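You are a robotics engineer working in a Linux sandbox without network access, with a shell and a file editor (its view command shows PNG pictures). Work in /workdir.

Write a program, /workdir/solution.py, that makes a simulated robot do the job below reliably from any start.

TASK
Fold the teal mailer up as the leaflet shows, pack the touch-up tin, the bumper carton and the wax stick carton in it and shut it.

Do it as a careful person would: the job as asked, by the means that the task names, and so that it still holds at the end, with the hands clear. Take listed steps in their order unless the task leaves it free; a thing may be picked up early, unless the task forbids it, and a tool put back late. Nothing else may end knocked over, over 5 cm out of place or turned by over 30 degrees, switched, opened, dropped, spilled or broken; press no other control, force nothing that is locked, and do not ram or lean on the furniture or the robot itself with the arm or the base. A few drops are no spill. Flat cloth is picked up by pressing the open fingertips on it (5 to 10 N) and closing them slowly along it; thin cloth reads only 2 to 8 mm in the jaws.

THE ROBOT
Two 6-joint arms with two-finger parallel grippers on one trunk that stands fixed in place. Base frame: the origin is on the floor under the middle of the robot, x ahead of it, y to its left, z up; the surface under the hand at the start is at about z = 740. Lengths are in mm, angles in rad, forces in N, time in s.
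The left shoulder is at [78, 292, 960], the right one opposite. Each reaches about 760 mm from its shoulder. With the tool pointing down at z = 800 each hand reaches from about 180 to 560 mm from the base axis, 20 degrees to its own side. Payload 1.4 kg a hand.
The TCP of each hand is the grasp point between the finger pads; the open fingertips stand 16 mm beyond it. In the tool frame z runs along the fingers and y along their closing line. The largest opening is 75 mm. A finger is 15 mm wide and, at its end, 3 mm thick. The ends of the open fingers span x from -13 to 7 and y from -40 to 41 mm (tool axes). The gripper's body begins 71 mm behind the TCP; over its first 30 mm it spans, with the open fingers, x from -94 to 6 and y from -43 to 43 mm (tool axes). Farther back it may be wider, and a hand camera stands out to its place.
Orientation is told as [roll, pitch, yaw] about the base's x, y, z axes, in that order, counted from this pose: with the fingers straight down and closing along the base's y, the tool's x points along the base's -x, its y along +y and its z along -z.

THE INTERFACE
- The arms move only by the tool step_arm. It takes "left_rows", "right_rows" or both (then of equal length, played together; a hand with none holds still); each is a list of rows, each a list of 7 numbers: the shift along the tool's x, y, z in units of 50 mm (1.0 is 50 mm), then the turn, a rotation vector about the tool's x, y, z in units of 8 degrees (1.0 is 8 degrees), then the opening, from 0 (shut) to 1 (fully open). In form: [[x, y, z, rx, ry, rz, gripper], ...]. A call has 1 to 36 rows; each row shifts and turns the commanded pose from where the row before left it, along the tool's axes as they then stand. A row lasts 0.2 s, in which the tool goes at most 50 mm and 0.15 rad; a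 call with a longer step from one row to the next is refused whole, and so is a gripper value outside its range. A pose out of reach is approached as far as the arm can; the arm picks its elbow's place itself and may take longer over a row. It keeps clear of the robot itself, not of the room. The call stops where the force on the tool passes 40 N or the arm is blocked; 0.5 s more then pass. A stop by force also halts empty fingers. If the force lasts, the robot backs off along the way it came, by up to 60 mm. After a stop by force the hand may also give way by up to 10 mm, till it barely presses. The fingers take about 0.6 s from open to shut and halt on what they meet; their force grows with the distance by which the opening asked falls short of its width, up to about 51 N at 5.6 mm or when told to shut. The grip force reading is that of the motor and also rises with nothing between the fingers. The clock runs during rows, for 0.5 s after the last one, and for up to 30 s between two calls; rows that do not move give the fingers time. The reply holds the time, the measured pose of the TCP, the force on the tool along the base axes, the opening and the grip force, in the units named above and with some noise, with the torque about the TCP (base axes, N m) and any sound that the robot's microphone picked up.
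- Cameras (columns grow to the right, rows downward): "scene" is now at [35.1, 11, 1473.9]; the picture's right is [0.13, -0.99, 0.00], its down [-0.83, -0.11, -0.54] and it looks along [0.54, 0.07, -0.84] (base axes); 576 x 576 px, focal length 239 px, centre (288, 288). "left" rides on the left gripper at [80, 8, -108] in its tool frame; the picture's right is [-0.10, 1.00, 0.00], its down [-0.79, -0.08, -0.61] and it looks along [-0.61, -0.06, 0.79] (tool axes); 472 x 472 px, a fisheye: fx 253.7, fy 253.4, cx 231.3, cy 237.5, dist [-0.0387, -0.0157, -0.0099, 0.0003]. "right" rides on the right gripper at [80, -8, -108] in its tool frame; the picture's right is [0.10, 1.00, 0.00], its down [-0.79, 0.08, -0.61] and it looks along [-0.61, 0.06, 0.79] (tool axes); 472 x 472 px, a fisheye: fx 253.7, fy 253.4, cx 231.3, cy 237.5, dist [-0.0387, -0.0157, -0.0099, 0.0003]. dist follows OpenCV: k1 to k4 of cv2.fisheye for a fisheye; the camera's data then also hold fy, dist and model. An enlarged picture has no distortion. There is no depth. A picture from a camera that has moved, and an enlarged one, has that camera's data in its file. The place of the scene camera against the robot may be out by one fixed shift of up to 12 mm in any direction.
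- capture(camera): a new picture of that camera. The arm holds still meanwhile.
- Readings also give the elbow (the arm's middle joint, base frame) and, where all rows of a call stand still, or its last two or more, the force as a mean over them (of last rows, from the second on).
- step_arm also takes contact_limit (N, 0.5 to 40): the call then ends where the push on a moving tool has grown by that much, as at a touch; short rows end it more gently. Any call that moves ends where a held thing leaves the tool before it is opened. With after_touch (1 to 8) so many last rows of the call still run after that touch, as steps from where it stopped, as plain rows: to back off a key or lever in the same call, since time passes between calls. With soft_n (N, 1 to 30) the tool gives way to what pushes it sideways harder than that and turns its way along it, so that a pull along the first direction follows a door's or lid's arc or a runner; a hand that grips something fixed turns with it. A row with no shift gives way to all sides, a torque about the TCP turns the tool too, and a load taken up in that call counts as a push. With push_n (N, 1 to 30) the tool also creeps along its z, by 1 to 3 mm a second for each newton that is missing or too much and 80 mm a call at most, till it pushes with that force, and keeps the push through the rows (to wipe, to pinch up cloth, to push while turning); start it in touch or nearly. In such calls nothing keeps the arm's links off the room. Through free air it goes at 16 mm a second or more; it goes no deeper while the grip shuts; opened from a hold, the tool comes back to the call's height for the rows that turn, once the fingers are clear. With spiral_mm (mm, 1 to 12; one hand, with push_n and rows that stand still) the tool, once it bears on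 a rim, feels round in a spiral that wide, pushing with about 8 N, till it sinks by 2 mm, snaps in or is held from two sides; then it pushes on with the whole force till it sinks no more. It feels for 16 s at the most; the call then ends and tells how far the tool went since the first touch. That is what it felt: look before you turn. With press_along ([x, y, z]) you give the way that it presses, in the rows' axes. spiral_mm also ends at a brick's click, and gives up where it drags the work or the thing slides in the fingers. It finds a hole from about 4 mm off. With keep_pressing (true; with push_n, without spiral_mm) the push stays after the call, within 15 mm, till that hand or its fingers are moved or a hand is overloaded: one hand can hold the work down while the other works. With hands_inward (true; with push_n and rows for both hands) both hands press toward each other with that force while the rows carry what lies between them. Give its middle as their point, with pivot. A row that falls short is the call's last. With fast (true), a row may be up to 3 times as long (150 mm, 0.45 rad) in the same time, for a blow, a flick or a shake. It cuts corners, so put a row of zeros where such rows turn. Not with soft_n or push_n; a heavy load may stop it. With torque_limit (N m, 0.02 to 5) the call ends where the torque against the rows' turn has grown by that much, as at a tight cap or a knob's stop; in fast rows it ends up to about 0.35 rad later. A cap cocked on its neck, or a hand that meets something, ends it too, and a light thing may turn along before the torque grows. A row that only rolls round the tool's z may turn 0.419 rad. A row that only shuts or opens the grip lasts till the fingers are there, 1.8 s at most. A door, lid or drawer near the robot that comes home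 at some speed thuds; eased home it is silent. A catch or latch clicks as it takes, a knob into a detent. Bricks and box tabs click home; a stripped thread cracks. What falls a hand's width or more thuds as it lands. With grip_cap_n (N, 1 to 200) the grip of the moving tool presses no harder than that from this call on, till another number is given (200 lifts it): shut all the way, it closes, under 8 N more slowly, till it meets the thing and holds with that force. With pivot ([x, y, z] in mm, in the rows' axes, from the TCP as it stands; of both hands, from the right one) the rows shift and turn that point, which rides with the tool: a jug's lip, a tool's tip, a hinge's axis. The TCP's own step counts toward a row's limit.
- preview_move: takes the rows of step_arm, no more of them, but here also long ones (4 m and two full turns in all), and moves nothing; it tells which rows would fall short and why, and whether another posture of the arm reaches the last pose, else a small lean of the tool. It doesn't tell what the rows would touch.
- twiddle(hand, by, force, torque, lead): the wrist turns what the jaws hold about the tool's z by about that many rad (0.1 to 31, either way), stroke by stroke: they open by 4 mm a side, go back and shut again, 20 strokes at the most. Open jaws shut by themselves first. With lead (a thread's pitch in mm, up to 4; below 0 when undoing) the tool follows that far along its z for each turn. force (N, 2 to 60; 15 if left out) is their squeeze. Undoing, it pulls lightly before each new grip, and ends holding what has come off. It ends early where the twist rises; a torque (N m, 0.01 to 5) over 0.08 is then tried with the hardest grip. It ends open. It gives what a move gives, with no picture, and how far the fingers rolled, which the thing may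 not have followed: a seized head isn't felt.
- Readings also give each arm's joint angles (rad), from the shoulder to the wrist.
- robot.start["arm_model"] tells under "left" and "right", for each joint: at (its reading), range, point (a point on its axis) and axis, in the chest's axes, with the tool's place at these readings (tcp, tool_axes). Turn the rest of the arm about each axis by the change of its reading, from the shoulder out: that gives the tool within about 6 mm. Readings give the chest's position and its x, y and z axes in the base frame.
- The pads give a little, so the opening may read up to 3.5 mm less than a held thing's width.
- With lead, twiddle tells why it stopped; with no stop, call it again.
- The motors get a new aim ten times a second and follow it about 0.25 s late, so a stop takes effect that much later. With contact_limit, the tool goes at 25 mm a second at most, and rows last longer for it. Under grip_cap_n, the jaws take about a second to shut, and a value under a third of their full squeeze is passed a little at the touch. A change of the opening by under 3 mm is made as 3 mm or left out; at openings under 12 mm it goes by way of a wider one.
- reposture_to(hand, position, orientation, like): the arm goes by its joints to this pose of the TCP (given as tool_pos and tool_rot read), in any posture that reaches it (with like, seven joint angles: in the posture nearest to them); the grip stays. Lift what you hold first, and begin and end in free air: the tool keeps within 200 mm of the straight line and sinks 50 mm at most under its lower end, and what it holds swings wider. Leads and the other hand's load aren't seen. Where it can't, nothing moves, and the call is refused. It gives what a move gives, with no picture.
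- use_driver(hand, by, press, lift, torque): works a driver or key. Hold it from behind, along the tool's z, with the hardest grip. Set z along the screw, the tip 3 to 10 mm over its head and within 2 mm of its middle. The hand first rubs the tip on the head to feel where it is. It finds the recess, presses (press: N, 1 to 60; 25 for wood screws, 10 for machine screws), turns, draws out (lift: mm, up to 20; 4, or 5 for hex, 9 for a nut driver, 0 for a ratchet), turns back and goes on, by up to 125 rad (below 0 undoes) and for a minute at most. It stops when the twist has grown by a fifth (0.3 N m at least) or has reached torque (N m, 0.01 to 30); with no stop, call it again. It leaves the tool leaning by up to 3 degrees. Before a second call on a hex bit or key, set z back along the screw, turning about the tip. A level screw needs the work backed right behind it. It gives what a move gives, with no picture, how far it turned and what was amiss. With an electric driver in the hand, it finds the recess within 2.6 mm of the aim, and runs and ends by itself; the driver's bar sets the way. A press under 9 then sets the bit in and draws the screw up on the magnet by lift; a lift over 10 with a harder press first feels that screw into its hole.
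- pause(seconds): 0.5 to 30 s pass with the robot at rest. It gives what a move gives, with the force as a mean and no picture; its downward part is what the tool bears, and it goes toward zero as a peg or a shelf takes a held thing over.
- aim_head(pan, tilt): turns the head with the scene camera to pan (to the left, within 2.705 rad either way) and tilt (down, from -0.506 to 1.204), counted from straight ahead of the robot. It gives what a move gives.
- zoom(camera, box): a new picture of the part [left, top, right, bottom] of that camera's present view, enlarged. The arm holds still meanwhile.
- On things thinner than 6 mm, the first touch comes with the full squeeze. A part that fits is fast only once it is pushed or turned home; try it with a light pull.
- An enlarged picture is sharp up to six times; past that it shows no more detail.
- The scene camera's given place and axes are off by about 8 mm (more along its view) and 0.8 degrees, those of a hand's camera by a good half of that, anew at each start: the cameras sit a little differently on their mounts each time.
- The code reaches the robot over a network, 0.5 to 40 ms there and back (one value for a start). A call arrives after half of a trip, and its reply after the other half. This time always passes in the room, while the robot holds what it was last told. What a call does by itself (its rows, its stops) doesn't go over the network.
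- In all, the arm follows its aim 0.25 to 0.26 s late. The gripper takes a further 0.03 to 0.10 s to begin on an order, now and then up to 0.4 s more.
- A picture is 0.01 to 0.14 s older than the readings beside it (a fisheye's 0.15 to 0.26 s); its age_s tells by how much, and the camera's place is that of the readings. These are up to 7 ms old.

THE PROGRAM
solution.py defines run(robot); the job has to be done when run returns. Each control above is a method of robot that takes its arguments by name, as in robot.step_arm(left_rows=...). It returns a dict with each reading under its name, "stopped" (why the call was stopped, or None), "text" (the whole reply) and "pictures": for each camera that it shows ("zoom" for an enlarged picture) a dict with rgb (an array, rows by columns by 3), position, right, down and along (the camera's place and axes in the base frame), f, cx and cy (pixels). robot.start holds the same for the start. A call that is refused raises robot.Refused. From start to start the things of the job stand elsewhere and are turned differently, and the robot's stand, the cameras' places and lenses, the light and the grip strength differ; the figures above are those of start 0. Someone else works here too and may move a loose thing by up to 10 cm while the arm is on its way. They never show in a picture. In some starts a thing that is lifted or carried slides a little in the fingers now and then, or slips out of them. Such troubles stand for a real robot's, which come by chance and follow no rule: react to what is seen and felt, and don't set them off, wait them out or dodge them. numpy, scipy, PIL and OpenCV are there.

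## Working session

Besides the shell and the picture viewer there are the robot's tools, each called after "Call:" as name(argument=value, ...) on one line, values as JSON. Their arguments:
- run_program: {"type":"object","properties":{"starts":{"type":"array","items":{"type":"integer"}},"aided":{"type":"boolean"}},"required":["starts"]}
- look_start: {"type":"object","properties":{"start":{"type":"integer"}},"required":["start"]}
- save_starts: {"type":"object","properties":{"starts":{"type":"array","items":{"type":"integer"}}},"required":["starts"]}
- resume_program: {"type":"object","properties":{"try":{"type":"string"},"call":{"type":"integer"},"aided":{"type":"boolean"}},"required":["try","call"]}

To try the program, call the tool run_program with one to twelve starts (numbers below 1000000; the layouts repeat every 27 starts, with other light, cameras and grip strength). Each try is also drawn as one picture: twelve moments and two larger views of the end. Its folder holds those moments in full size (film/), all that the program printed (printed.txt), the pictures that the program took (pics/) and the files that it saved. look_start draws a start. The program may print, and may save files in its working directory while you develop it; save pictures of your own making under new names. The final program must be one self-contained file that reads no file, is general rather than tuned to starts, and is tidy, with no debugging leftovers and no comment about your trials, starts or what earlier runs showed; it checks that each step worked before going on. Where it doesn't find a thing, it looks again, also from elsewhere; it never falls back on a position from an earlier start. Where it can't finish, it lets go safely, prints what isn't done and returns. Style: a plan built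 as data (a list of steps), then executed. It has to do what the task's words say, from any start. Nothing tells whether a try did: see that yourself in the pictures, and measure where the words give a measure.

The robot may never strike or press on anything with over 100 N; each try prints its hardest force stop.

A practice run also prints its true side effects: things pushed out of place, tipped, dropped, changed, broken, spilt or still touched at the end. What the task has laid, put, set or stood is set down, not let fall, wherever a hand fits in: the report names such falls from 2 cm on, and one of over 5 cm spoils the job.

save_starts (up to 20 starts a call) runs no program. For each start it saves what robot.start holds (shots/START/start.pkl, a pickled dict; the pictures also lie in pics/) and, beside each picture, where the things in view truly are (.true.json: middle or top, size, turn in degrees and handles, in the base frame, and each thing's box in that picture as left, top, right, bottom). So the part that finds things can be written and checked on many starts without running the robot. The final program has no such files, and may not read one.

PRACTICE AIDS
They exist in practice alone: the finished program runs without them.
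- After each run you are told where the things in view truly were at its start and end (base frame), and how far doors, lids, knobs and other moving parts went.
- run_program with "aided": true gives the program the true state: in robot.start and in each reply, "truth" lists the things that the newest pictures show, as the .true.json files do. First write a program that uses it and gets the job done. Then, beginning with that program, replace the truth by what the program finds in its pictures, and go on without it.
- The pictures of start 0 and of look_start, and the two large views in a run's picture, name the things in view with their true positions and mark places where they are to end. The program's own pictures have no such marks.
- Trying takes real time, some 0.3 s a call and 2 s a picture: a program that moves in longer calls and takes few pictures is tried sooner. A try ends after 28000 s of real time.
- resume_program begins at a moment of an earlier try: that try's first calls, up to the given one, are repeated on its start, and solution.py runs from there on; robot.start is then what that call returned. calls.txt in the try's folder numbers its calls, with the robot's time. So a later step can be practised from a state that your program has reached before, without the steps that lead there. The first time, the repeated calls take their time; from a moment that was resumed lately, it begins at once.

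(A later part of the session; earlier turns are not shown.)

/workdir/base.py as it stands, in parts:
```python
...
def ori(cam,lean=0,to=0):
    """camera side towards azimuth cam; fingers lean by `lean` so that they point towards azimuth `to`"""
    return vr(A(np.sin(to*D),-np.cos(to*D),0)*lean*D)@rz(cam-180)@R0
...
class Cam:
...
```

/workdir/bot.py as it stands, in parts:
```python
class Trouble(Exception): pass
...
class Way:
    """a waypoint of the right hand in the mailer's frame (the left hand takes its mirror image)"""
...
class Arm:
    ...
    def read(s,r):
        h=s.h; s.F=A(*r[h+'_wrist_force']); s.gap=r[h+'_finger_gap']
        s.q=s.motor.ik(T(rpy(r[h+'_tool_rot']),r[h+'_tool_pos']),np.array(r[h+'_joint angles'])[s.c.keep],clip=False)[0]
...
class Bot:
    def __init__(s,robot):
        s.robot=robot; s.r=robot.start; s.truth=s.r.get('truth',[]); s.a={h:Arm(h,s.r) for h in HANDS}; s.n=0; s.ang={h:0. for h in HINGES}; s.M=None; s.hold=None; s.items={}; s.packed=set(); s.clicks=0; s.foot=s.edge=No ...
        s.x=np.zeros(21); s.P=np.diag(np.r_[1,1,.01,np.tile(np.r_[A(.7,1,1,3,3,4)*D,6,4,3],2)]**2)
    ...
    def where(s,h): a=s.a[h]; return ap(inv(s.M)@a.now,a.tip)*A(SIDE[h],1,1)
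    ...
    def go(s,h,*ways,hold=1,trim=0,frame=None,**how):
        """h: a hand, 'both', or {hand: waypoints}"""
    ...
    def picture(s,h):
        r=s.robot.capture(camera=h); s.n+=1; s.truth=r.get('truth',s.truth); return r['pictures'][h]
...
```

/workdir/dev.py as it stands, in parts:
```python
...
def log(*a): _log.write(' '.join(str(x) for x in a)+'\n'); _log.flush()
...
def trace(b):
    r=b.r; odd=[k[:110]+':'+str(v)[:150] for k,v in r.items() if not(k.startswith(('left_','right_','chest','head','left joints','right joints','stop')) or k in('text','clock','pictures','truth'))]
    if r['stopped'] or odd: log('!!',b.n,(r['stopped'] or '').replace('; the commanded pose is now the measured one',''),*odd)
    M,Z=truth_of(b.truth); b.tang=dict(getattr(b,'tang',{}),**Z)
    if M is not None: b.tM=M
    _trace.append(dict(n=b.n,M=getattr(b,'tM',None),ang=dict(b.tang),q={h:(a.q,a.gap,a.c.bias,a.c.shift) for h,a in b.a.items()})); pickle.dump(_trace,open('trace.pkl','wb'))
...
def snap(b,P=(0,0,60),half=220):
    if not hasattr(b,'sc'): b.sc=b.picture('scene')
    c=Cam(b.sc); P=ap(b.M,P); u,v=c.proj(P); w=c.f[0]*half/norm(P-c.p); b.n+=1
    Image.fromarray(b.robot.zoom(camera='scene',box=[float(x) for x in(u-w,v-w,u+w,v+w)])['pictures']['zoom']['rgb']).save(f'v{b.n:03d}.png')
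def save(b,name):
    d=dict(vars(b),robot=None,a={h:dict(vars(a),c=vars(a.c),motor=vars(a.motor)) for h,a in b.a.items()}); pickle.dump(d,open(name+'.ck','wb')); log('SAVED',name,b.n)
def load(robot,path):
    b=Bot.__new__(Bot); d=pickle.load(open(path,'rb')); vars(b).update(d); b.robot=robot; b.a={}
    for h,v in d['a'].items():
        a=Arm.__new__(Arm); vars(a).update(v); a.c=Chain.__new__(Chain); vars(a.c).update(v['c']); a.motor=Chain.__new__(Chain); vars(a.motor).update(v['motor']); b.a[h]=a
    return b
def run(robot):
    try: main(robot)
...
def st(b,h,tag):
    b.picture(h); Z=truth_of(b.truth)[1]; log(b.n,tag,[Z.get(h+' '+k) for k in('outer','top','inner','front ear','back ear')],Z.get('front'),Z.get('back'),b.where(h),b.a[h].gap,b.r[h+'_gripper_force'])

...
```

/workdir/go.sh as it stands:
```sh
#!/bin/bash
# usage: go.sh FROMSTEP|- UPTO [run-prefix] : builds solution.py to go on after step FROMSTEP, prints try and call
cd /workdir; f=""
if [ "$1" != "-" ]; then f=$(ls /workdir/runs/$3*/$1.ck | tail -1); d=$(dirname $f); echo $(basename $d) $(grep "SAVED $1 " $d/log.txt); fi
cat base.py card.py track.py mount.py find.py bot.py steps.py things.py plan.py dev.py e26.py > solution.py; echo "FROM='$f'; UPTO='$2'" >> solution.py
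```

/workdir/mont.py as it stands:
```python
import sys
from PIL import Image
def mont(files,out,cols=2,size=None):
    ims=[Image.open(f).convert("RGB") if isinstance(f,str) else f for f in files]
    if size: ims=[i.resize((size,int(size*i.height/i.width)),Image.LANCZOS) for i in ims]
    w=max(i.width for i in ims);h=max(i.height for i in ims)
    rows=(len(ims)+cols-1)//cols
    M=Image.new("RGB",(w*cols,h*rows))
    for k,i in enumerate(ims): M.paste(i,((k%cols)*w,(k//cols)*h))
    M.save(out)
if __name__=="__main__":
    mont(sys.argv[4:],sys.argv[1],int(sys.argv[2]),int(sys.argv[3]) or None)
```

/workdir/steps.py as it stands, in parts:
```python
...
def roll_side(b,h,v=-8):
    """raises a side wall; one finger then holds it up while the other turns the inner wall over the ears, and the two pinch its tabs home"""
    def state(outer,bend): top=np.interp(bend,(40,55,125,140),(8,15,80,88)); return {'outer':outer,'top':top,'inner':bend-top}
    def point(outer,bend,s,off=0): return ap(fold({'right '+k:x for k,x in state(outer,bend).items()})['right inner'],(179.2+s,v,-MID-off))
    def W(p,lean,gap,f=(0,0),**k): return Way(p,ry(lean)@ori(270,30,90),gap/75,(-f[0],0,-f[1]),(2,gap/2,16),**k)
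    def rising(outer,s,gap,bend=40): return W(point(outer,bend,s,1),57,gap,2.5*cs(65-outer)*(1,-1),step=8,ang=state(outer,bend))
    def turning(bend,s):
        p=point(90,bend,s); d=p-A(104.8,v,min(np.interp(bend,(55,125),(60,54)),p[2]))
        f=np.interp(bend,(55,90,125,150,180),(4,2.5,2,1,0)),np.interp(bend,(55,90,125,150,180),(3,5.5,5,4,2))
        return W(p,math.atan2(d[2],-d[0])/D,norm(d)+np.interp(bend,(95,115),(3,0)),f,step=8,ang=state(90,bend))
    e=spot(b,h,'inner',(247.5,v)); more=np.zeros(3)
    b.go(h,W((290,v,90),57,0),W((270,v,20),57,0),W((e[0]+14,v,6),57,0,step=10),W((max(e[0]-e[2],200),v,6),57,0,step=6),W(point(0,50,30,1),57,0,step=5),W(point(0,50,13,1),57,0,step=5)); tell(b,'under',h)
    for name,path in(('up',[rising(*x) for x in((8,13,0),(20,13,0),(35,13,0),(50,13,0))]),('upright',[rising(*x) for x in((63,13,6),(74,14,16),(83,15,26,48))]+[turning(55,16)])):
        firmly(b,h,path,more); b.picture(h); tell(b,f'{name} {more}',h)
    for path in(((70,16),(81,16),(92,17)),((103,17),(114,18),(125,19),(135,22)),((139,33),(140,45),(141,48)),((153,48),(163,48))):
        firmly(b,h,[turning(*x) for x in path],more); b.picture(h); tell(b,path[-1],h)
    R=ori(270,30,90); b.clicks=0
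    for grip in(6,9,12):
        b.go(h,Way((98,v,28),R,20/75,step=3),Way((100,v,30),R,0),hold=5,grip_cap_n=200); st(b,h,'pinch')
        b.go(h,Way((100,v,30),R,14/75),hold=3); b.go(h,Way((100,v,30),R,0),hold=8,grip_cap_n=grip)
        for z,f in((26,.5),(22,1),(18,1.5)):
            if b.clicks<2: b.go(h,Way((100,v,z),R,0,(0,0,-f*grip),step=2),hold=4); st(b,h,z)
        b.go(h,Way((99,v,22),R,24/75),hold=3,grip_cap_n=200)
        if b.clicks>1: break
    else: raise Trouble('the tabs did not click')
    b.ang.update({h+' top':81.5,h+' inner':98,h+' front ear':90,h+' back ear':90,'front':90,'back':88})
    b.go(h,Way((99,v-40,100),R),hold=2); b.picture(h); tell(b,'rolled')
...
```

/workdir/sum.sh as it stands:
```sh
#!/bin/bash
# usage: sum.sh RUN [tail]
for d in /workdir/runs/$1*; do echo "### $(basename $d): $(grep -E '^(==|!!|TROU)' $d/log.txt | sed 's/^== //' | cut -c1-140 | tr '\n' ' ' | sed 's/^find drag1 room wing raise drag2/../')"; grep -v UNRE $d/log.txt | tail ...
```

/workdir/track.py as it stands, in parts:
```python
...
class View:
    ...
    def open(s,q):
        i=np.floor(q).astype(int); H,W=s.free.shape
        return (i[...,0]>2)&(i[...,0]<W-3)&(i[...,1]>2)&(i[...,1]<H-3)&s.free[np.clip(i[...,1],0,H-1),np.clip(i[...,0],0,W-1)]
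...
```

```bash
cd /workdir && python3 - <<'E'
s=open('steps.py').read()
i=s.index("    R=ori(270,30,90); b.clicks=0"); j=s.index("    else: raise Trouble('the tabs did not click')")
s=s[:i]+'''    R=ori(270,30,90); b.clicks=0
    for grip in(8,11,14):
        b.go(h,Way((98,v,28),R,20/75,step=3),Way((100,v,30),R,0),hold=5,grip_cap_n=200); st(b,h,'pinch')
        b.go(h,Way((100,v,30),R,14/75),hold=3); b.go(h,Way((100,v,30),R,0),hold=8,grip_cap_n=grip)
        for z,f in((26,5),(22,10),(19,14),(18,17)):
            b.go(h,Way((100,v,z),R,0,(0,0,-f),step=2),hold=4); st(b,h,z)
            if b.clicks>1: break
        b.go(h,*[Way((100,v,20),R,0,(0,0,-f*t)) for t in(.75,.5,.25,0)],hold=2); st(b,h,'eased'); b.go(h,Way((100,v,20),R,24/75),hold=4); st(b,h,'open'); b.go(h,Way((99,v,24),R),grip_cap_n=200)
        if b.clicks>1: break
'''+s[j:]
open('steps.py','w').write(s)
s=open('dev.py').read()
s=s.replace("b.r[h+'_gripper_force'])","b.r[h+'_gripper_force'],b.a[h].F)")
s=s.replace("    if r['stopped'] or odd: log('!!',b.n,","    if r['stopped'] and 'force' in r['stopped']: log(*[(a.F,b.r[h+'_torque'],b.where(h)) for h,a in b.a.items()])\n    if r['stopped'] or odd: log('!!',b.n,")
open('dev.py','w').write(s)
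E
./go.sh sfront end 088
```

```text
088_start11 SAVED sfront 350
```

Call:
resume_program(try="088_start11", call=350, aided=true)

```text
start 11: the program ran to its end; ended at 766 s after 134 calls; force stops 0; side effects: none; picture: runs/089_start11/film.png
truly, at the start (base frame, mm): teal mailer middle [264.0, 10.0, 741.0], turned -65.0 degrees; touch-up tin middle [365.0, 314.0, 751.0], turned 30.0 degrees; teal mailer inside top [267.0, 12.0, 743.0], turned -65.0 degrees; bumper carton middle [282.0, -309.0, 750.0], turned -162.0 degrees; wax stick carton middle [519.0, -268.0, 749.0], turned 126.0 degrees; teal mailer back wall middle [346.0, 49.0, 741.0], turned to -0.0 degrees (shut 90.0, open 0.0); teal mailer right inner wall middle [354.0, -183.0, 741.0], turned to 0.0 degrees (shut 90.0, open 0.0); teal mailer right wall top middle [338.0, -149.0, 741.0], turned to 0.0 degrees (shut 90.0, open 0.0); teal mailer left back ear middle [292.0, 161.0, 741.0], turned to 0.0 degrees (shut 90.0, open 0.0); teal mailer lid middle [427.0, 87.0, 741.0], turned to -0.0 degrees (shut 90.0, open 0.0); teal mailer right outer wall middle [322.0, -115.0, 741.0], turned to -0.0 degrees (shut 90.0, open 0.0); teal mailer right front ear middle [236.0, -141.0, 741.0], turned to -0.0 degrees (shut 90.0, open 0.0); teal mailer left lid wing middle [377.0, 193.0, 741.0], turned to 0.0 degrees (shut 90.0, open 0.0); teal mailer left outer wall middle [205.0, 135.0, 741.0], turned to -0.0 degrees (shut 90.0, open 0.0); teal mailer left wall top middle [189.0, 169.0, 741.0], turned to 0.0 degrees (shut 90.0, open 0.0); teal mailer right back ear middle [398.0, -65.0, 741.0], turned to 0.0 degrees (shut 90.0, open 0.0)
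truly, at the end (base frame, mm): teal mailer middle [402.0, 3.0, 741.0], turned -90.0 degrees; touch-up tin middle [377.0, 460.0, 751.0], turned 32.0 degrees; teal mailer inside top [406.0, 3.0, 743.0], turned -90.0 degrees; bumper carton middle [386.0, -452.0, 750.0], turned 153.0 degrees; wax stick carton middle [541.0, -372.0, 749.0], turned 171.0 degrees; teal mailer right wall top middle [402.0, -98.0, 811.0], turned to 80.5 degrees (shut 90.0, open 0.0); teal mailer right lid wing middle [463.0, -115.0, 865.0], turned to -3.5 degrees (shut 90.0, open 0.0); teal mailer left wall top middle [402.0, 103.0, 811.0], turned to 80.6 degrees (shut 90.0, open 0.0); teal mailer left lid wing middle [461.0, 120.0, 865.0], turned to 1.1 degrees (shut 90.0, open 0.0); teal mailer right front ear middle [371.0, -97.0, 774.0], turned to 89.5 degrees (shut 90.0, open 0.0); teal mailer right outer wall middle [402.0, -101.0, 776.0], turned to 89.7 degrees (shut 90.0, open 0.0); teal mailer left outer wall middle [402.0, 106.0, 776.0], turned to 89.7 degrees (shut 90.0, open 0.0); teal mailer right inner wall middle [402.0, -94.0, 778.0], turned to 98.8 degrees (shut 90.0, open 0.0); teal mailer left inner wall middle [402.0, 99.0, 778.0], turned to 98.8 degrees (shut 90.0, open 0.0); teal mailer right back ear middle [434.0, -97.0, 775.0], turned to 89.5 degrees (shut 90.0, open 0.0)
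truly, parts that move: teal mailer back wall turns from 90 (shut) to 0 (open) degrees: -0 at the start, -0 to 162 on the way, 89.3 at the end; teal mailer right inner wall turns from 90 (shut) to 0 (open) degrees: 0 at the start, 0 to 106.4 on the way, 98.8 at the end; teal mailer right wall top turns from 90 (shut) to 0 (open) degrees: 0 at the start, -1.1 to 99 on the way, 80.5 at the end; teal mailer left back ear turns from 90 (shut) to 0 (open) degrees: 0 at the start, -77.1 to 147.7 on the way, 89.5 at the end; teal mailer lid turns from 90 (shut) to 0 (open) degrees: -0 at the start, -5.4 to 3.4 on the way, -0.9 at the end; teal mailer right outer wall turns from 90 (shut) to 0 (open) degrees: -0 at the start, -0.1 to 90.4 on the way, 89.7 at the end; teal mailer right front ear turns from 90 (shut) to 0 (open) degrees: -0 at the start, -76.8 to 157.2 on the way, 89.5 at the end; teal mailer left lid wing turns from 90 (shut) to 0 (open) degrees: 0 at the start, 0 to 2.4 on the way, 1.1 at the end
```

```bash
cd /workdir && rm -f /tmp/a.png; ./sum.sh 089 260
```

```text
### 089_start11: leftroll !! 376 stopped in row 1 (left hand): the held thing left the tool !! 389  heard:click, click flatten rightlift rightroll !! 471  heard:click, click refind 
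== leftroll
[351] under m[402, 3, 741]-90 li=31 lo=7 lt=7 | l [193.  -11.   10.9] e[ 3.8 -3.  -0.5] g0
[356] up [-0.3  1.1 -1.4] m[402, 2, 741]-90 li=26 lo=52 lt=5 | l [154.3 -10.3  74.1] e[ 0.6 -2.3  1.1] g0
[361] upright [-1.5  2.5 -0.7] m[402, 2, 741]-90 lbe=90 li=36 lo=90 lt=15 | l [ 92.6 -10.8  85.4] e[ 3.3 -2.8 -1.8] g34
[365] (92, 17) m[402, 2, 741]-90 li=41 lt=48 | l [80.1 -6.6 77.7] e[-0.9  1.4  2.3] g35
[370] (135, 22) m[402, 2, 741]-90 front=91 li=45 lt=98 | l [77.3 -8.6 52.2] e[-2.6 -0.6 -3.9] g25
[374] (141, 48) m[402, 2, 741]-90 li=48 lo=89 | l [64.1 -9.3 31.2] e[-1.  -1.3 -2.7] g38
!! 376 stopped in row 1 (left hand): the held thing left the tool
[378] (163, 48) m[402, 2, 741]-90 li=78 lt=87 | l [81.3 -5.8 21.6] e[ 0.2  2.2 -3.3] g24
380 pinch [90.1, 67.9, 112.1, 89.6, 89.6] 90.9 87.5 [99.3 -6.5 24.6] 8.8 26.7 [ 6.2 -5.9 -7.6]
384 26 [90.0, 70.3, 109.8, 89.6, 89.6] 90.9 86.4 [99.4 -7.6 22.5] 8.8 22.1 [ 0.7 -2.1  7.5]
386 22 [90.0, 71.4, 108.7, 89.6, 89.5] 90.9 86.4 [99.4 -8.2 21.1] 8.8 22.4 [-1.9 -2.1 16.8]
388 19 [89.8, 75.7, 104.6, 89.5, 89.5] 90.9 86.4 [99.1 -8.6 20.2] 8.8 23.1 [-1.9 -0.6 19.9]
!! 389  heard:click, click
390 18 [89.9, 80.4, 99.9, 89.5, 89.5] 90.9 87.3 [99.2 -9.4 18.6] 8.8 22.8 [-3.5  0.7 24.3]
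392 eased [89.7, 80.5, 99.9, 89.5, 89.5] 90.9 87.6 [99.3 -6.2 22.4] 8.8 23.4 [ 1.  -0.9 -2.5]
394 open [89.7, 80.5, 98.8, 89.5, 89.5] 90.9 88.0 [101.1  -8.5  21.8] 23.8 0.0 [ 0.3 -1.6 -2.3]
[397] rolled m[402, 2, 741]-90 li=99 lt=80
SAVED leftroll 397
== flatten
[402] see l anchor 73 0.65 [3.7 2.8 0.2]
[404] held [-4.5  2.7 25.3] m[402, 2, 741]-90 lid=-1 | l [ 57.  -17.7   2.2] e[2.  0.3 0.2] g0
[406] see r wing 244 0.84 [-2.  -2.4 -0.1] rbe:90/92
[408] pushed m[402, 2, 741]-90 back=86 lid=-5 rw=-28 | r [135.5  85.8 119.2] e[ 2.1 -2.8 -7.8] g0
[410] see r rest 150 0.82 [ 0.1 -0.2 -0.8]
[410] rest m[402, 2, 741]-90 back=88 lid=-2 rw=-4
SAVED flatten 410
== rightlift
[413] see r lift 164 0.79 [-1.6 -0.6  2. ]
[413] bend -1 m[402, 2, 741]-90
[415] in m[402, 2, 741]-90 | r [239.9 -10.1  -1.1] e[-7.6 -5.1 -0.1] g75
[418] 18 m[402, 2, 741]-90 ri=6 ro=1 rt=6 | r [240.   -9.6  18. ] e[-4.1 -4.6 -4.7] g75
[420] 36 m[402, 2, 741]-90 ri=15 ro=-0 rt=14 | r [232.8  -9.8  36.7] e[-1.3 -4.8 -5.7] g68
[422] 54 m[402, 2, 741]-90 ri=31 | r [221.8  -9.6  52. ] e[ 3.2 -4.6 -5.9] g59
[426] see r lift 212 0.85 [-0.4  1.1  0.6]
[426] bend 14 m[402, 2, 741]-90 ri=13 rt=-1
[430] in m[402, 2, 741]-90 | r [240.9  -8.2  11.6] e[-5.2 -3.2 -3.1] g75
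[433] 33 m[402, 2, 741]-90 ri=28 ro=2 rt=9 | r [224.6  -8.4  35.6] e[-11.8  -3.4  -3.3] g70
[435] 54 m[402, 2, 741]-90 ri=36 ro=6 rt=13 | r [211.   -7.   52.1] e[-7.6 -2.  -5.8] g59
[439] see r lift 216 0.85 [1.5 0.8 0.4] ri:19/17
[439] bend 20 m[402, 2, 741]-90 ri=17 ro=0 rt=0
SAVED rightlift 440
== rightroll
[441] under m[402, 2, 741]-90 ri=33 ro=4 rt=10 | r [191.1 -10.1   7.2] e[ 1.9 -2.1 -4.2] g0
[446] up [1.2 0.5 0.7] m[402, 2, 741]-90 ri=20 ro=55 rt=4 | r [151.7  -8.7  71.5] e[-2.  -0.7 -1.5] g0
[451] upright [1.3 0.8 1.6] m[402, 2, 741]-90 ri=32 ro=90 rt=26 | r [92.  -9.  85.2] e[ 2.8 -1.  -2. ] g35
[455] (92, 17) m[402, 2, 741]-90 ri=35 rt=67 | r [79.9 -5.  74.5] e[-1.2  3.  -1. ] g33
[460] (135, 22) m[402, 2, 741]-90 rbe=90 rfe=90 ri=47 rt=99 | r [ 79.3 -12.1  50.9] e[-0.6 -4.1 -5.2] g25
[464] (141, 48) m[402, 2, 741]-90 ri=46 | r [65.3 -3.4 34.7] e[0.2 4.6 0.8] g38
[467] (163, 48) m[402, 3, 741]-90 ri=64 rt=96 | r [81.  -4.4 27.1] e[-0.1  3.6  2.3] g25
469 pinch [90.0, 73.8, 106.4, 89.6, 89.5] 90.7 None [99.9 -4.5 30.2] 8.5 53.8 [ 6.1  3.8 -1.4]
!! 471  heard:click, click
473 26 [89.9, 80.4, 99.9, 89.5, 89.5] 90.7 None [100.8  -9.   24.9] 9.2 11.5 [-1.9 -0.7 12.7]
475 eased [90.1, 80.4, 99.9, 89.7, 89.7] 90.7 None [100.7  -8.   23.9] 9.2 8.1 [-2.9 -1.  10.9]
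477 open [89.7, 80.5, 98.8, 89.5, 89.5] 90.7 None [103.  -10.7  12.4] 24.1 0.0 [1.2 0.6 2.5]
[480] rolled m[402, 3, 741]-90 back=89 ri=99 rt=80
SAVED rightroll 480
== refind
Traceback (most recent call last):
  File "solution.py", line 881, in run
    try: main(robot)
         ~~~~^^^^^^^
  File "solution.py", line 911, in main
    log('==',name); perform(b,*step); save(b,name)
                    ~~~~~~~^^^^^^^^^
  File "solution.py", line 837, in perform
    work[0](b,*work[1:])
    ~~~~~~~^^^^^^^^^^^^^
  File "solution.py", line 652, in locate
    v=survey(b,turn); M=search(v,b.ang,b.M) if M is None else M; b.foot=b.foot or find_leaflet(v)
  File "solution.py", line 645, in survey
    u,v=Cam(b.robot.start['pictures']['scene']).proj(A(450,0,TABLE)); w=190+30*min(turn,1)
            ~~~~~~~~~~~~~~~~~~~~~~~~~^^^^^^^^^
KeyError: 'scene'
```

```bash
cd /workdir && python3 - <<'E'
s=open('things.py').read()
s=s.replace("Cam(b.robot.start['pictures']['scene']).proj","b.head.proj")
open('things.py','w').write(s)
s=open('bot.py').read()
s=s.replace("s.clicks=0; s.foot=s.edge=None","s.clicks=0; s.foot=s.edge=None; s.head=Cam(s.r['pictures']['scene'])")
open('bot.py','w').write(s)
s=open('dev.py').read()
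s=s.replace("d=dict(vars(b),robot=None,","d=dict(vars(b),robot=None,head=b.head.pic,sc=None,").replace("    return b\ndef run","    b.head=Cam(d.get('head') or b.picture('scene'))\n    return b\ndef run").replace("    if not hasattr(b,'sc'): b.sc=b.picture('scene')\n    c=Cam(b.sc);","    c=b.head;")
open('dev.py','w').write(s)
E
./go.sh rightroll end 089
```

```text
089_start11 SAVED rightroll 480
```

Call:
resume_program(try="089_start11", call=480, aided=true)

```text
start 11: the program ran to its end; ended at 810 s after 30 calls; force stops 0; side effects: none; picture: runs/090_start11/film.png
truly, at the start (base frame, mm): teal mailer middle [264.0, 10.0, 741.0], turned -65.0 degrees; touch-up tin middle [365.0, 314.0, 751.0], turned 30.0 degrees; teal mailer inside top [267.0, 12.0, 743.0], turned -65.0 degrees; bumper carton middle [282.0, -309.0, 750.0], turned -162.0 degrees; wax stick carton middle [519.0, -268.0, 749.0], turned 126.0 degrees; teal mailer back wall middle [346.0, 49.0, 741.0], turned to -0.0 degrees (shut 90.0, open 0.0); teal mailer right inner wall middle [354.0, -183.0, 741.0], turned to 0.0 degrees (shut 90.0, open 0.0); teal mailer right wall top middle [338.0, -149.0, 741.0], turned to 0.0 degrees (shut 90.0, open 0.0); teal mailer left back ear middle [292.0, 161.0, 741.0], turned to 0.0 degrees (shut 90.0, open 0.0); teal mailer lid middle [427.0, 87.0, 741.0], turned to -0.0 degrees (shut 90.0, open 0.0); teal mailer right outer wall middle [322.0, -115.0, 741.0], turned to -0.0 degrees (shut 90.0, open 0.0); teal mailer right front ear middle [236.0, -141.0, 741.0], turned to -0.0 degrees (shut 90.0, open 0.0); teal mailer left lid wing middle [377.0, 193.0, 741.0], turned to 0.0 degrees (shut 90.0, open 0.0); teal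 mailer left outer wall middle [205.0, 135.0, 741.0], turned to -0.0 degrees (shut 90.0, open 0.0); teal mailer left wall top middle [189.0, 169.0, 741.0], turned to 0.0 degrees (shut 90.0, open 0.0); teal mailer right back ear middle [398.0, -65.0, 741.0], turned to 0.0 degrees (shut 90.0, open 0.0)
truly, at the end (base frame, mm): teal mailer middle [407.0, -7.0, 741.0], turned -90.0 degrees; touch-up tin middle [414.0, 18.0, 754.0], turned -7.0 degrees; teal mailer inside top [411.0, -7.0, 743.0], turned -90.0 degrees; bumper carton middle [386.0, -452.0, 750.0], turned 153.0 degrees; wax stick carton middle [541.0, -372.0, 749.0], turned 171.0 degrees; teal mailer lid middle [466.0, -8.0, 865.0], turned to -0.6 degrees (shut 90.0, open 0.0); teal mailer left wall top middle [408.0, 93.0, 811.0], turned to 80.6 degrees (shut 90.0, open 0.0); teal mailer front wall middle [351.0, -7.0, 776.0], turned to 90.6 degrees (shut 90.0, open 0.0); teal mailer left inner wall middle [408.0, 89.0, 778.0], turned to 98.8 degrees (shut 90.0, open 0.0); teal mailer left front ear middle [377.0, 93.0, 774.0], turned to 89.5 degrees (shut 90.0, open 0.0); teal mailer left outer wall middle [408.0, 96.0, 776.0], turned to 89.7 degrees (shut 90.0, open 0.0); teal mailer back wall middle [464.0, -8.0, 776.0], turned to 89.4 degrees (shut 90.0, open 0.0); teal mailer left lid wing middle [466.0, 110.0, 865.0], turned to 1.1 degrees (shut 90.0, open 0.0); teal mailer tuck flap middle [468.0, -8.0, 951.0], turned to -0.9 degrees (shut 90.0, open 0.0); teal mailer right wall top middle [407.0, -107.0, 811.0], turned to 80.5 degrees (shut 90.0, open 0.0); teal mailer right inner wall middle [407.0, -104.0, 778.0], turned to 98.8 degrees (shut 90.0, open 0.0)
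truly, parts that move: teal mailer back wall turns from 90 (shut) to 0 (open) degrees: -0 at the start, -0 to 89.4 on the way, 89.4 at the end; teal mailer right inner wall turns from 90 (shut) to 0 (open) degrees: 0 at the start, 0 to 106.4 on the way, 98.8 at the end; teal mailer right wall top turns from 90 (shut) to 0 (open) degrees: 0 at the start, -1.1 to 99 on the way, 80.5 at the end; teal mailer left back ear turns from 90 (shut) to 0 (open) degrees: 0 at the start, 0 to 90.1 on the way, 89.5 at the end; teal mailer lid turns from 90 (shut) to 0 (open) degrees: -0 at the start, -4.8 to -0 on the way, -0.6 at the end; teal mailer right outer wall turns from 90 (shut) to 0 (open) degrees: -0 at the start, -0 to 90.4 on the way, 89.7 at the end; teal mailer right front ear turns from 90 (shut) to 0 (open) degrees: -0 at the start, -0 to 91.2 on the way, 89.5 at the end; teal mailer left lid wing turns from 90 (shut) to 0 (open) degrees: 0 at the start, 0 to 1.3 on the way, 1.1 at the end
```

```bash
cd /workdir && rm -f /tmp/a.png; ./sum.sh 090 260
```

```text
### 090_start11: refind tin TROUBLE not done: tin 
== refind
[486] survey tou[377, 460, 751]32 bum[386, -452, 750]153 wax[541, -372, 749]171
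find tin 0.5 (array([378.7, 450.5]), -2)
find wax stick carton 0.7 (array([ 548.5, -377.8]), -7)
find bumper carton 0.8 (array([ 393.5, -457.9]), -26)
[488] see l locate 164 0.82 [-1.9 14.3 -0.1]
[488] see l locate 166 0.84 [ 0.   0.1 -0. ] ro:87/90
[489] see r locate 153 0.83 [ 0.9  0.1 -0.2]
[489] see r locate 158 0.86 [ 0.2 -0.1 -0.1] lo:87/90
[489] located [394.9  -1.4] -91 foot 606 m[402, 3, 741]-90
SAVED refind 489
== tin
find tin 0.4 (array([375.8, 463.5]), 0)
[493] glance tou[377, 460, 751]32 bum[386, -452, 750]153 wax[541, -372, 749]171
find tin 0.4 (array([375. , 461.9]), 0)
[495] glance tou[377, 460, 751]32 bum[386, -452, 750]153 wax[541, -372, 749]171
[499] picked gap 52.4 tou[376, 459, 790]32 tilt1 bum[386, -452, 750]153 wax[541, -372, 749]171
[501] see l box 218 0.63 [-1.1 -2.2 -1.8]
[501] over 52.4 tou[395, 42, 843]6 tilt2 bum[386, -452, 750]153 wax[541, -372, 749]171
[506] set tou[406, 43, 754]5 bum[386, -452, 750]153 wax[541, -372, 749]171
[506] set m[402, 4, 741]-90 | l [41.1  7.4  8.4] e[1.1 0.4 2.4] g63
[508] pushed tou[412, -12, 754]9 bum[386, -452, 750]153 wax[541, -372, 749]171
find tin 9 False
[510] packed tou[414, 18, 754]-7 bum[386, -452, 750]153 wax[541, -372, 749]171
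[510] packed m[407, -7, 741]-90
TROUBLE not done: tin
```

```bash
cd /workdir && cat find.py; rm -f /tmp/a.png; python3 mont.py /tmp/a.png 3 472 runs/090_start11/f00[456].png
```

```text
SIZES={'tin':(54,54,22),'wax stick carton':(80,28,19),'bumper carton':(70,45,20)}
def solid(name):
    l,w,h=SIZES[name]
    return cyl((0,0,h-1),(0,0,h),l/2-3,16) if l==w else boxp((-l/2,l/2),(-w/2,w/2),(0,h))
def pixels(v,P): return v.cam.pix(ap(inv(v.pose),P))
def on_table(v,q,z=0):
    d=(np.asarray(q,float)-v.cam.c)/v.cam.f
    if v.cam.k is not None: d=cv2.fisheye.undistortPoints(d.reshape(-1,1,2),np.eye(3),np.array(v.cam.k,float)).reshape(d.shape)
    d=d@v.pose[:3,:2].T+v.pose[:3,2]
    return v.pose[:3,3]+d*(TABLE+z-v.pose[2,3])/np.minimum(d[...,2:],-.05)
CELL=4; PLAN_VIEW=np.stack(np.meshgrid(np.arange(0,1000.,CELL),np.arange(-700,700.,CELL),[float(TABLE)],indexing='ij'),-1)[:,:,0]
def overhead(v,img):
    """a picture as the table top would show it from above; 0 where it is hidden"""
    X=ap(inv(v.pose),PLAN_VIEW); q=v.cam.pix(X)
    return (v.at(img,q)*(v.open(q)&(X[...,2]>.3*norm(X,axis=-1)))).astype(np.float32)
def search(v,ang,near=None,reach=150,turn=180):
    """the mailer's rough place: where its outline covers the most teal and the least of anything else"""
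    teal=overhead(v,2*v.teal-1); n=85; pad=np.pad(teal,n); eye=v.pose[:3,3]; best=(0,None)
    if near is None: c=PLAN_VIEW[np.unravel_index(cv2.blur(np.maximum(teal,0),(50,50)).argmax(),teal.shape)]; near=flat(*c[:2],0)
    allowed=norm(PLAN_VIEW-near[:3,3],axis=-1)<reach; outlines=[ap(X,np.c_[PANELS[k][3],np.zeros(len(PANELS[k][3]))]) for k,X in fold(ang).items()]
    for yaw in yaw_of(near)+np.arange(-turn,turn,3):
        shape=np.zeros((2*n+1,)*2,np.float32); M=flat(*near[:2,3],yaw)
        for P in outlines:
            P=ap(M,P); P=eye+(P-eye)*(eye[2]-TABLE)/np.maximum(eye[2]-P[:,2:],30)
            cv2.fillPoly(shape,[np.round((P-M[:3,3])[:,1::-1]/CELL+n).astype(np.int32)],1)
        score=cv2.matchTemplate(pad,shape,cv2.TM_CCORR)*allowed; i=np.unravel_index(score.argmax(),score.shape)
        if score[i]>best[0]: best=(score[i],flat(*PLAN_VIEW[i][:2],yaw))
    return best[1] if best[0]>500 else None
def tints(v):
    """log colours, measured against those of the table top"""
    x=np.log(cv2.GaussianBlur(v.rgb.astype(np.float32),(0,0),.7)+5); r,g,b=x.transpose(2,0,1)
    wood=v.free&(r-g>0)&(r-g<.4)&(g-b>.2)
    return (x-np.median(x[wood],0) if wood.any() else x-x.mean((0,1))).transpose(2,0,1)
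FAN=np.stack([np.cos(np.arange(32)*np.pi/16),np.sin(np.arange(32)*np.pi/16)])
def find_item(v,name,near=None,reach=160):
    """the pose of a tin or carton, from the outline of its colour"""
    r,g,b=tints(v); l,w,h=SIZES[name]; shape=solid(name); best=(9,None)
    mask={'tin':b-r>.3,'bumper carton':r-g>.33,'wax stick carton':(g-b>.22)&(np.abs(r-g)<.28)}[name]&v.free
    mask=cv2.morphologyEx(mask.astype(np.uint8),cv2.MORPH_OPEN,np.ones((5,5) if l==w else (2,2)),anchor=(-1,-1)) if l==w else cv2.morphologyEx(cv2.medianBlur(mask.astype(np.uint8),3),cv2.MORPH_CLOSE,np.ones((13,13)))
    for c in cv2.findContours(mask,cv2.RETR_EXTERNAL,cv2.CHAIN_APPROX_NONE)[0]:
        if len(c)<25: continue
        Q=cv2.convexHull(c)[:,0]+.5; p=on_table(v,Q,shape[:,2].mean()); mid=(p.min(0)+p.max(0))/2; size=norm(np.ptp(p,axis=0)); box=cv2.boundingRect(c); patch=np.s_[box[1]:box[1]+box[3],box[0]:box[0]+box[2]]
        if not(.7*l<size<2.6*l and 150<mid[0]<850 and abs(mid[1])<680) or near is not None and norm(mid[:2]-near[:2,3])>reach: continue
        if l==w and(np.ptp(np.percentile(g[patch][mask[patch]>0],(10,95)))<.6 or g[patch].max()<-.4 or v.teal[patch].mean()>.3): continue
        ring=(Q.mean(0)+1.7*(c[:,0]-Q.mean(0))); wood=(np.abs(v.at(b-r,ring,9))<.25)&(v.at(g,ring)>-.9)
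        if near is None and wood.mean()<.4: continue
        span=(Q@FAN).max(0); px=v.cam.f[0]/norm(mid-v.pose[:3,3])
        def gap(x): return np.r_[((pixels(v,ap(flat(*x[:3]),shape))@FAN).max(0)+x[3]-span)/px,x[3]]
        f=min((least_squares(gap,A(*mid[:2],a,0),loss='soft_l1',max_nfev=25) for a in(0,45,90,135)[:1 if l==w else 4]),key=lambda f:f.cost)
        error=np.abs(f.fun).mean()+max(abs(f.x[3])-2,0)/px
        if error<best[0]: best=(error,flat(*f.x[:3]))
    log('find',name,round(best[0],1),best[1] is not None and (best[1][:2,3],round(yaw_of(best[1])))); found(v,name,best[1])
    return best[1] if best[0]<4 else None
def find_leaflet(v):
    """how far ahead the foot of the leaflet stands"""
    r,g,b=tints(v); paper=overhead(v,((b-r>.35)&(r>-.25)).astype(np.float32))>.5
    paper=cv2.morphologyEx(paper.astype(np.uint8),cv2.MORPH_OPEN,np.ones((1,12)))[450//CELL:,300//CELL:1100//CELL]
    rows=np.nonzero(paper.sum(1)>10)[0]
    return 450+CELL*rows[0] if len(rows) else None
```

View /tmp/a.png

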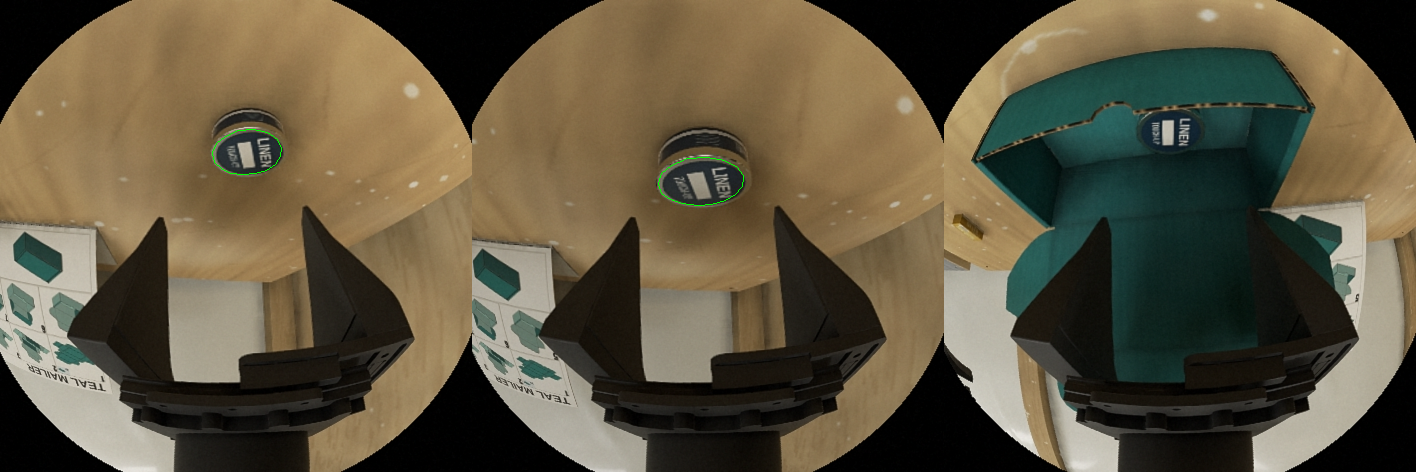

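```bash
cd /workdir && cat track.py mount.py
```

```text
NAMES=list(PANELS); HINGES=NAMES[1:]
def _line(n):
    while n!='base': yield n; n=PANELS[n][0]
MOVES=np.array([[h in _line(n) for h in HINGES] for n in NAMES])
def _rim(step=4):
    rows=[]; maps=[]
    for k,(n,(par,o,d,P)) in enumerate(PANELS.items()):
        P=np.array(P,float); m=np.zeros((620,620),np.uint8); cv2.fillPoly(m,[np.round((P+310)*8).astype(np.int32)],1,shift=3); maps.append(m)
        loops=[(P,1)]+[(np.array([(su*95,sv*18),(su*100,sv*18),(su*100,sv*42),(su*95,sv*42)],float),-1) for su in(1,-1) for sv in(1,-1) if n=='base']
        for Q,sg in loops:
            sg*=np.sign(np.sum(Q[:,0]*np.roll(Q[:,1],-1)-Q[:,1]*np.roll(Q[:,0],-1)))
            for a,b in zip(Q,np.roll(Q,-1,0)):
                L=np.linalg.norm(b-a)
                if L<6: continue
                t=(b-a)/L; c=max(1,int((L-3)/step))
                for s in (np.arange(c)+.5)/c*(L-3)+1.5:
                    p=a+t*s
                    if n.endswith('inner') and abs(p[0])>246 and 16<abs(p[1])<44: continue
                    rows.append([k,*p,0,sg*t[1],-sg*t[0],0])
    rows=np.array(rows); return rows[:,0].astype(int),rows[:,1:4],rows[:,4:],np.array(maps)
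RIM_K,RIM_P,RIM_N,RASTER=_rim()
def hits(X,P):
    """for rays from the camera through the points P: the share of the way at which each panel is met (inf: missed)"""
    Y=inv(X); o=Y[:,None,:3,3]; d=np.einsum('kij,nj->kni',Y[:,:3,:3],P); t=-o[...,2]/(d[...,2]+1e-12)
    uv=np.clip(o[...,:2]+t[...,None]*d[...,:2]+310.5,0,619).astype(int)
    return np.where((RASTER[np.arange(len(X))[:,None],uv[...,1],uv[...,0]]>0)&(t>0),t,np.inf)
class View:
    def __init__(s,pic,hulls=(),own=(),pose=None):
        s.cam=Cam(pic); s.pose=T(s.cam.R,s.cam.p) if pose is None else pose; s.rgb=pic['rgb']
        x=cv2.GaussianBlur(s.rgb.astype(np.float32),(0,0),0.7); s.chroma=x[...,1]-x[...,0]; s.hue=s.chroma/(x[...,1]+x[...,0]+10)
        s.teal=np.clip((s.hue-.05)/.2,0,1); m=np.ones(s.hue.shape,np.uint8)
        if s.cam.k is not None: m[:]=0; cv2.circle(m,tuple(int(c) for c in s.cam.c),int(s.cam.f[0]*1.02),1,-1)
        grey=((s.hue>-.09)&(s.hue<.14)|(x.max(2)<14)).astype(np.uint8); grey=cv2.morphologyEx(grey,cv2.MORPH_OPEN,np.ones((5,5)))
        robot=grey&cv2.dilate(s.cover(hulls),np.ones((25,25)))|s.cover(own)
        s.free=(m>0)&(cv2.dilate(robot,np.ones((7,7)))==0)
    def cover(s,hulls):
        m=np.zeros(s.hue.shape,np.uint8)
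        for V in hulls:
            V=ap(inv(s.pose),V); V=np.vstack([V,(V[:,None]+V[None]).reshape(-1,3)/2]); V=V[V[:,2]>15]
            if len(V)>2: cv2.fillConvexPoly(m,cv2.convexHull(np.clip(s.cam.pix(V),-3000,3000).astype(np.int32)),1)
        return m
    def at(s,img,q,fill=0): return map_coordinates(img,[q[...,1]-.5,q[...,0]-.5],order=1,cval=fill)
    def open(s,q):
        i=np.floor(q).astype(int); H,W=s.free.shape
        return (i[...,0]>2)&(i[...,0]<W-3)&(i[...,1]>2)&(i[...,1]<H-3)&s.free[np.clip(i[...,1],0,H-1),np.clip(i[...,0],0,W-1)]
    def rim(s,G,ang,keep=None):
        """the edge points of the card that should show: index, place in the camera, pixel, outward normal in the picture, whether card lies beyond"""
        X=G@np.array(list(fold(ang).values())); i=np.arange(len(RIM_K)) if keep is None else np.nonzero(keep)[0]; Y=X[RIM_K[i]]
        side=-np.sign(np.sum(Y[:,:3,2]*Y[:,:3,3],1))
        P=np.einsum('nij,nj->ni',Y[:,:3,:3],RIM_P[i])+Y[:,:3,3]+Y[:,:3,2]*side[:,None]*MID; N=np.einsum('nij,nj->ni',Y[:,:3,:3],RIM_N[i])
        q=s.cam.pix(P); t=s.cam.pix(P+np.cross(Y[:,:3,2],N)*.1)-q; n=np.c_[t[:,1],-t[:,0]]; n/=np.linalg.norm(n,axis=1)[:,None]+1e-12
        n*=np.sign(np.sum(n*(s.cam.pix(P+N*.1)-q),1))[:,None]
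        dist=np.linalg.norm(P,axis=1); H=hits(X,P); H[RIM_K[i],np.arange(len(i))]=np.inf
        ok=((1-H.min(0))*dist<2)&(P[:,2]>.3*dist)
        facing=-np.sum(N*P,1)/dist; step=N+P/dist[:,None]*facing[:,None]; step/=np.linalg.norm(step,axis=1)[:,None]+1e-9
        behind=hits(X,P+step*(dist*3.5/s.cam.f[0])[:,None]).min(0)<np.inf
        ok&=~behind|(CUT[i]&(facing*2*MID*s.cam.f[0]/dist>1.2))
        return i[ok],P[ok],q[ok],n[ok],behind[ok],X
    def contrast(s,q,n,w=2.5):
        a=s.at(s.chroma,q-n*w); b=s.at(s.chroma,q+n*w)
        return np.clip((a-b)/(np.abs(a)+6),0,1)*s.at(s.teal,q-n*w)
    def score(s,G,ang,keep=None,slack=(0,)):
        i,P,q,n,_,_=s.rim(G,ang,keep); o=s.open(q)
        return np.max([s.contrast(q+n*d,n) for d in slack],0)[o].sum(),o.sum()
    def match(s,q,n,w):
        d=np.arange(-w-2.5,w+2.51,.5); S=q[:,None]+d[None,:,None]*n[:,None]; g=s.at(s.chroma,S); t=s.at(s.teal,S); j=np.arange(5,len(d)-5)
        drop=np.clip((g[:,j-4]-g[:,j+4])/(np.abs(g[:,j-4])+6),0,1)*t[:,j-5]*s.open(S[:,j]); slope=g[:,j-1]-g[:,j+1]
        peak=(slope>=g[:,j-2]-g[:,j])&(slope>=g[:,j]-g[:,j+2])&(slope>1)
        c=drop*peak*(drop>.3)*(1-.5*np.abs(d[j])/w); k=j[c.argmax(1)]; r=np.arange(len(q))
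        shift=(g[r,k]-(g[r,k-4]+g[r,k+4])/2)/np.maximum(g[r,k-1]-g[r,k+1],1e-3)
        return d[k]+np.clip(shift,-1,1),c.max(1)>0
def _cut():
    c=np.ones(len(RIM_K),bool); out=np.round(RIM_P[:,:2]+RIM_N[:,:2]*1.6+310).astype(int); slot=(RIM_K==0)&(np.abs(RIM_P[:,0])<101)&(np.abs(RIM_P[:,1])<45)
    return slot|~RASTER[:,out[:,1],out[:,0]].any(0)
CUT=_cut()
def refine(v,G,ang,loose,S,start=None,widths=(20,12,8,5,3,3)):
    """G: the mailer in the camera, S: its covariance; loose: how many degrees each crease may differ from ang"""
    a0=np.array([ang.get(h,0) for h in HINGES],float); a=a0.copy(); m=len(a); x=np.zeros(m+6)
    prior=block_diag(np.diag([1/(loose.get(h,.01)*D)**2 for h in HINGES]),inv(S))
    if start is not None: d=start@inv(G); x[m:]=np.r_[d[:3,3],rv(d[:3,:3])]; G=start
    for w in widths:
        i,P,q,n,behind,X=v.rim(G,dict(zip(HINGES,a))); seen=np.bincount(RIM_K[i[v.open(q)]],minlength=len(NAMES))
        r,ok=v.match(q,n,w); i,P,q,n,r=i[ok],P[ok],q[ok],n[ok],r[ok]
        g=np.stack([np.sum((v.cam.pix(P+e*.1)-q)*n,1)/.1 for e in np.eye(3)],1); J=np.zeros((len(i),len(x))); J[:,m:]=np.c_[g,np.cross(P,g)]
        for j,h in enumerate(HINGES):
            _,o,e,_=PANELS[h]; J[:,j]=MOVES[RIM_K[i],j]*(np.cross(P-ap(X[j+1],(*o,0)),g)@(X[j+1][:3,:3]@A(e[1],-e[0],0)))
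        dx=np.zeros(len(x))
        for it in range(5):
            wt=1/(1+((r-J@dx)/max(w/4,.8)/(2 if it==0 else 1))**2)**(1 if w>4 else 2)/max(w/2,1.5)**2
            H=J.T@(J*wt[:,None])+prior; dx=np.linalg.solve(H,J.T@(wt*r)-prior@x)
        x+=dx; a=a0+x[:m]/D; G=T(vr(dx[m+3:]),dx[m:m+3])@G
    good=np.abs(r-J@dx)<1.3; C=inv(H)
    return dict(G=G,x=x[m:],C=C[m:,m:],ang=dict(zip(HINGES,a)),sure=dict(zip(HINGES,np.sqrt(np.diag(C))/D)),seen=dict(zip(NAMES,seen)),
        good=dict(zip(NAMES,np.bincount(RIM_K[i[good]],minlength=len(NAMES)))),share=good.sum()/max(seen.sum(),1),count=good.sum())
def scan(v,G,ang,h,angles):
    keep=MOVES[RIM_K,HINGES.index(h)]; S=np.array([v.score(G,dict(ang,**{h:a}),keep,(-2,0,2)) for a in angles])
    return S[:,0]-.35*S[:,1]
TIP_OUTLINES={-1:[(-19,27),(-2.2,1.3),(0,0),(2.4,1.5),(6.7,17),(7.2,40)],1:[(0,40),(-2.9,8),(-2.3,1.5),(0,0),(2.3,1.3),(22,28.5)]}
TIP_APEX=(5.3,39,14.6)
def nominal_mount(h):
    s=-SIDE[h]; return T(Rot.from_matrix(np.array([[-.097*s,.995,0],[-.787,-.077*s,-.612],[-.609,-.06*s,.791]]).T).as_matrix(),(80,8*s,-108))
def find_mount(h,pic,E):
    """the hand camera's place in the tool frame, from where the open fingertips show"""
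    c=Cam(pic); g=np.log(cv2.GaussianBlur(pic['rgb'][...,1].astype(np.float32),(0,0),.6)+10); s=1 if h=='left' else -1; tips=[]; seen=[]; worst=9
    for m in(-1,1):
        O=np.array(TIP_OUTLINES[m*s],float)*(s,1); P=[];N=[]
        for a,b in zip(O,O[1:]):
            L=np.linalg.norm(b-a); k=int(min(L/2+3,10)); P+=list(a+(b-a)*((np.arange(k)+.5)/k)[:,None]); N+=[A(b[1]-a[1],a[0]-b[0])/L*s]*k
        P=np.array(P); N=np.array(N); tip=A(*TIP_APEX)*(1,m,1); q=c.pix(ap(inv(E),tip))
        for span,step in((20,1),(1,.1)):
            d=np.arange(-span,span+.01,step); Q=q+np.stack(np.meshgrid(d,d),-1).reshape(-1,2); S=Q[:,None]+P-.5
            e=np.clip(map_coordinates(g,(S+N).T[::-1],order=1)-map_coordinates(g,(S-N).T[::-1],order=1),-.2,.9).mean(0); q=Q[e.argmax()]
        tips.append(tip); seen.append(q); worst=min(worst,e.max())
    f=least_squares(lambda t:(c.pix(ap(inv(T(p=t)@E),tips))-seen).ravel(),np.zeros(3))
    return T(p=f.x)@E,worst,np.abs(f.fun).max()
```

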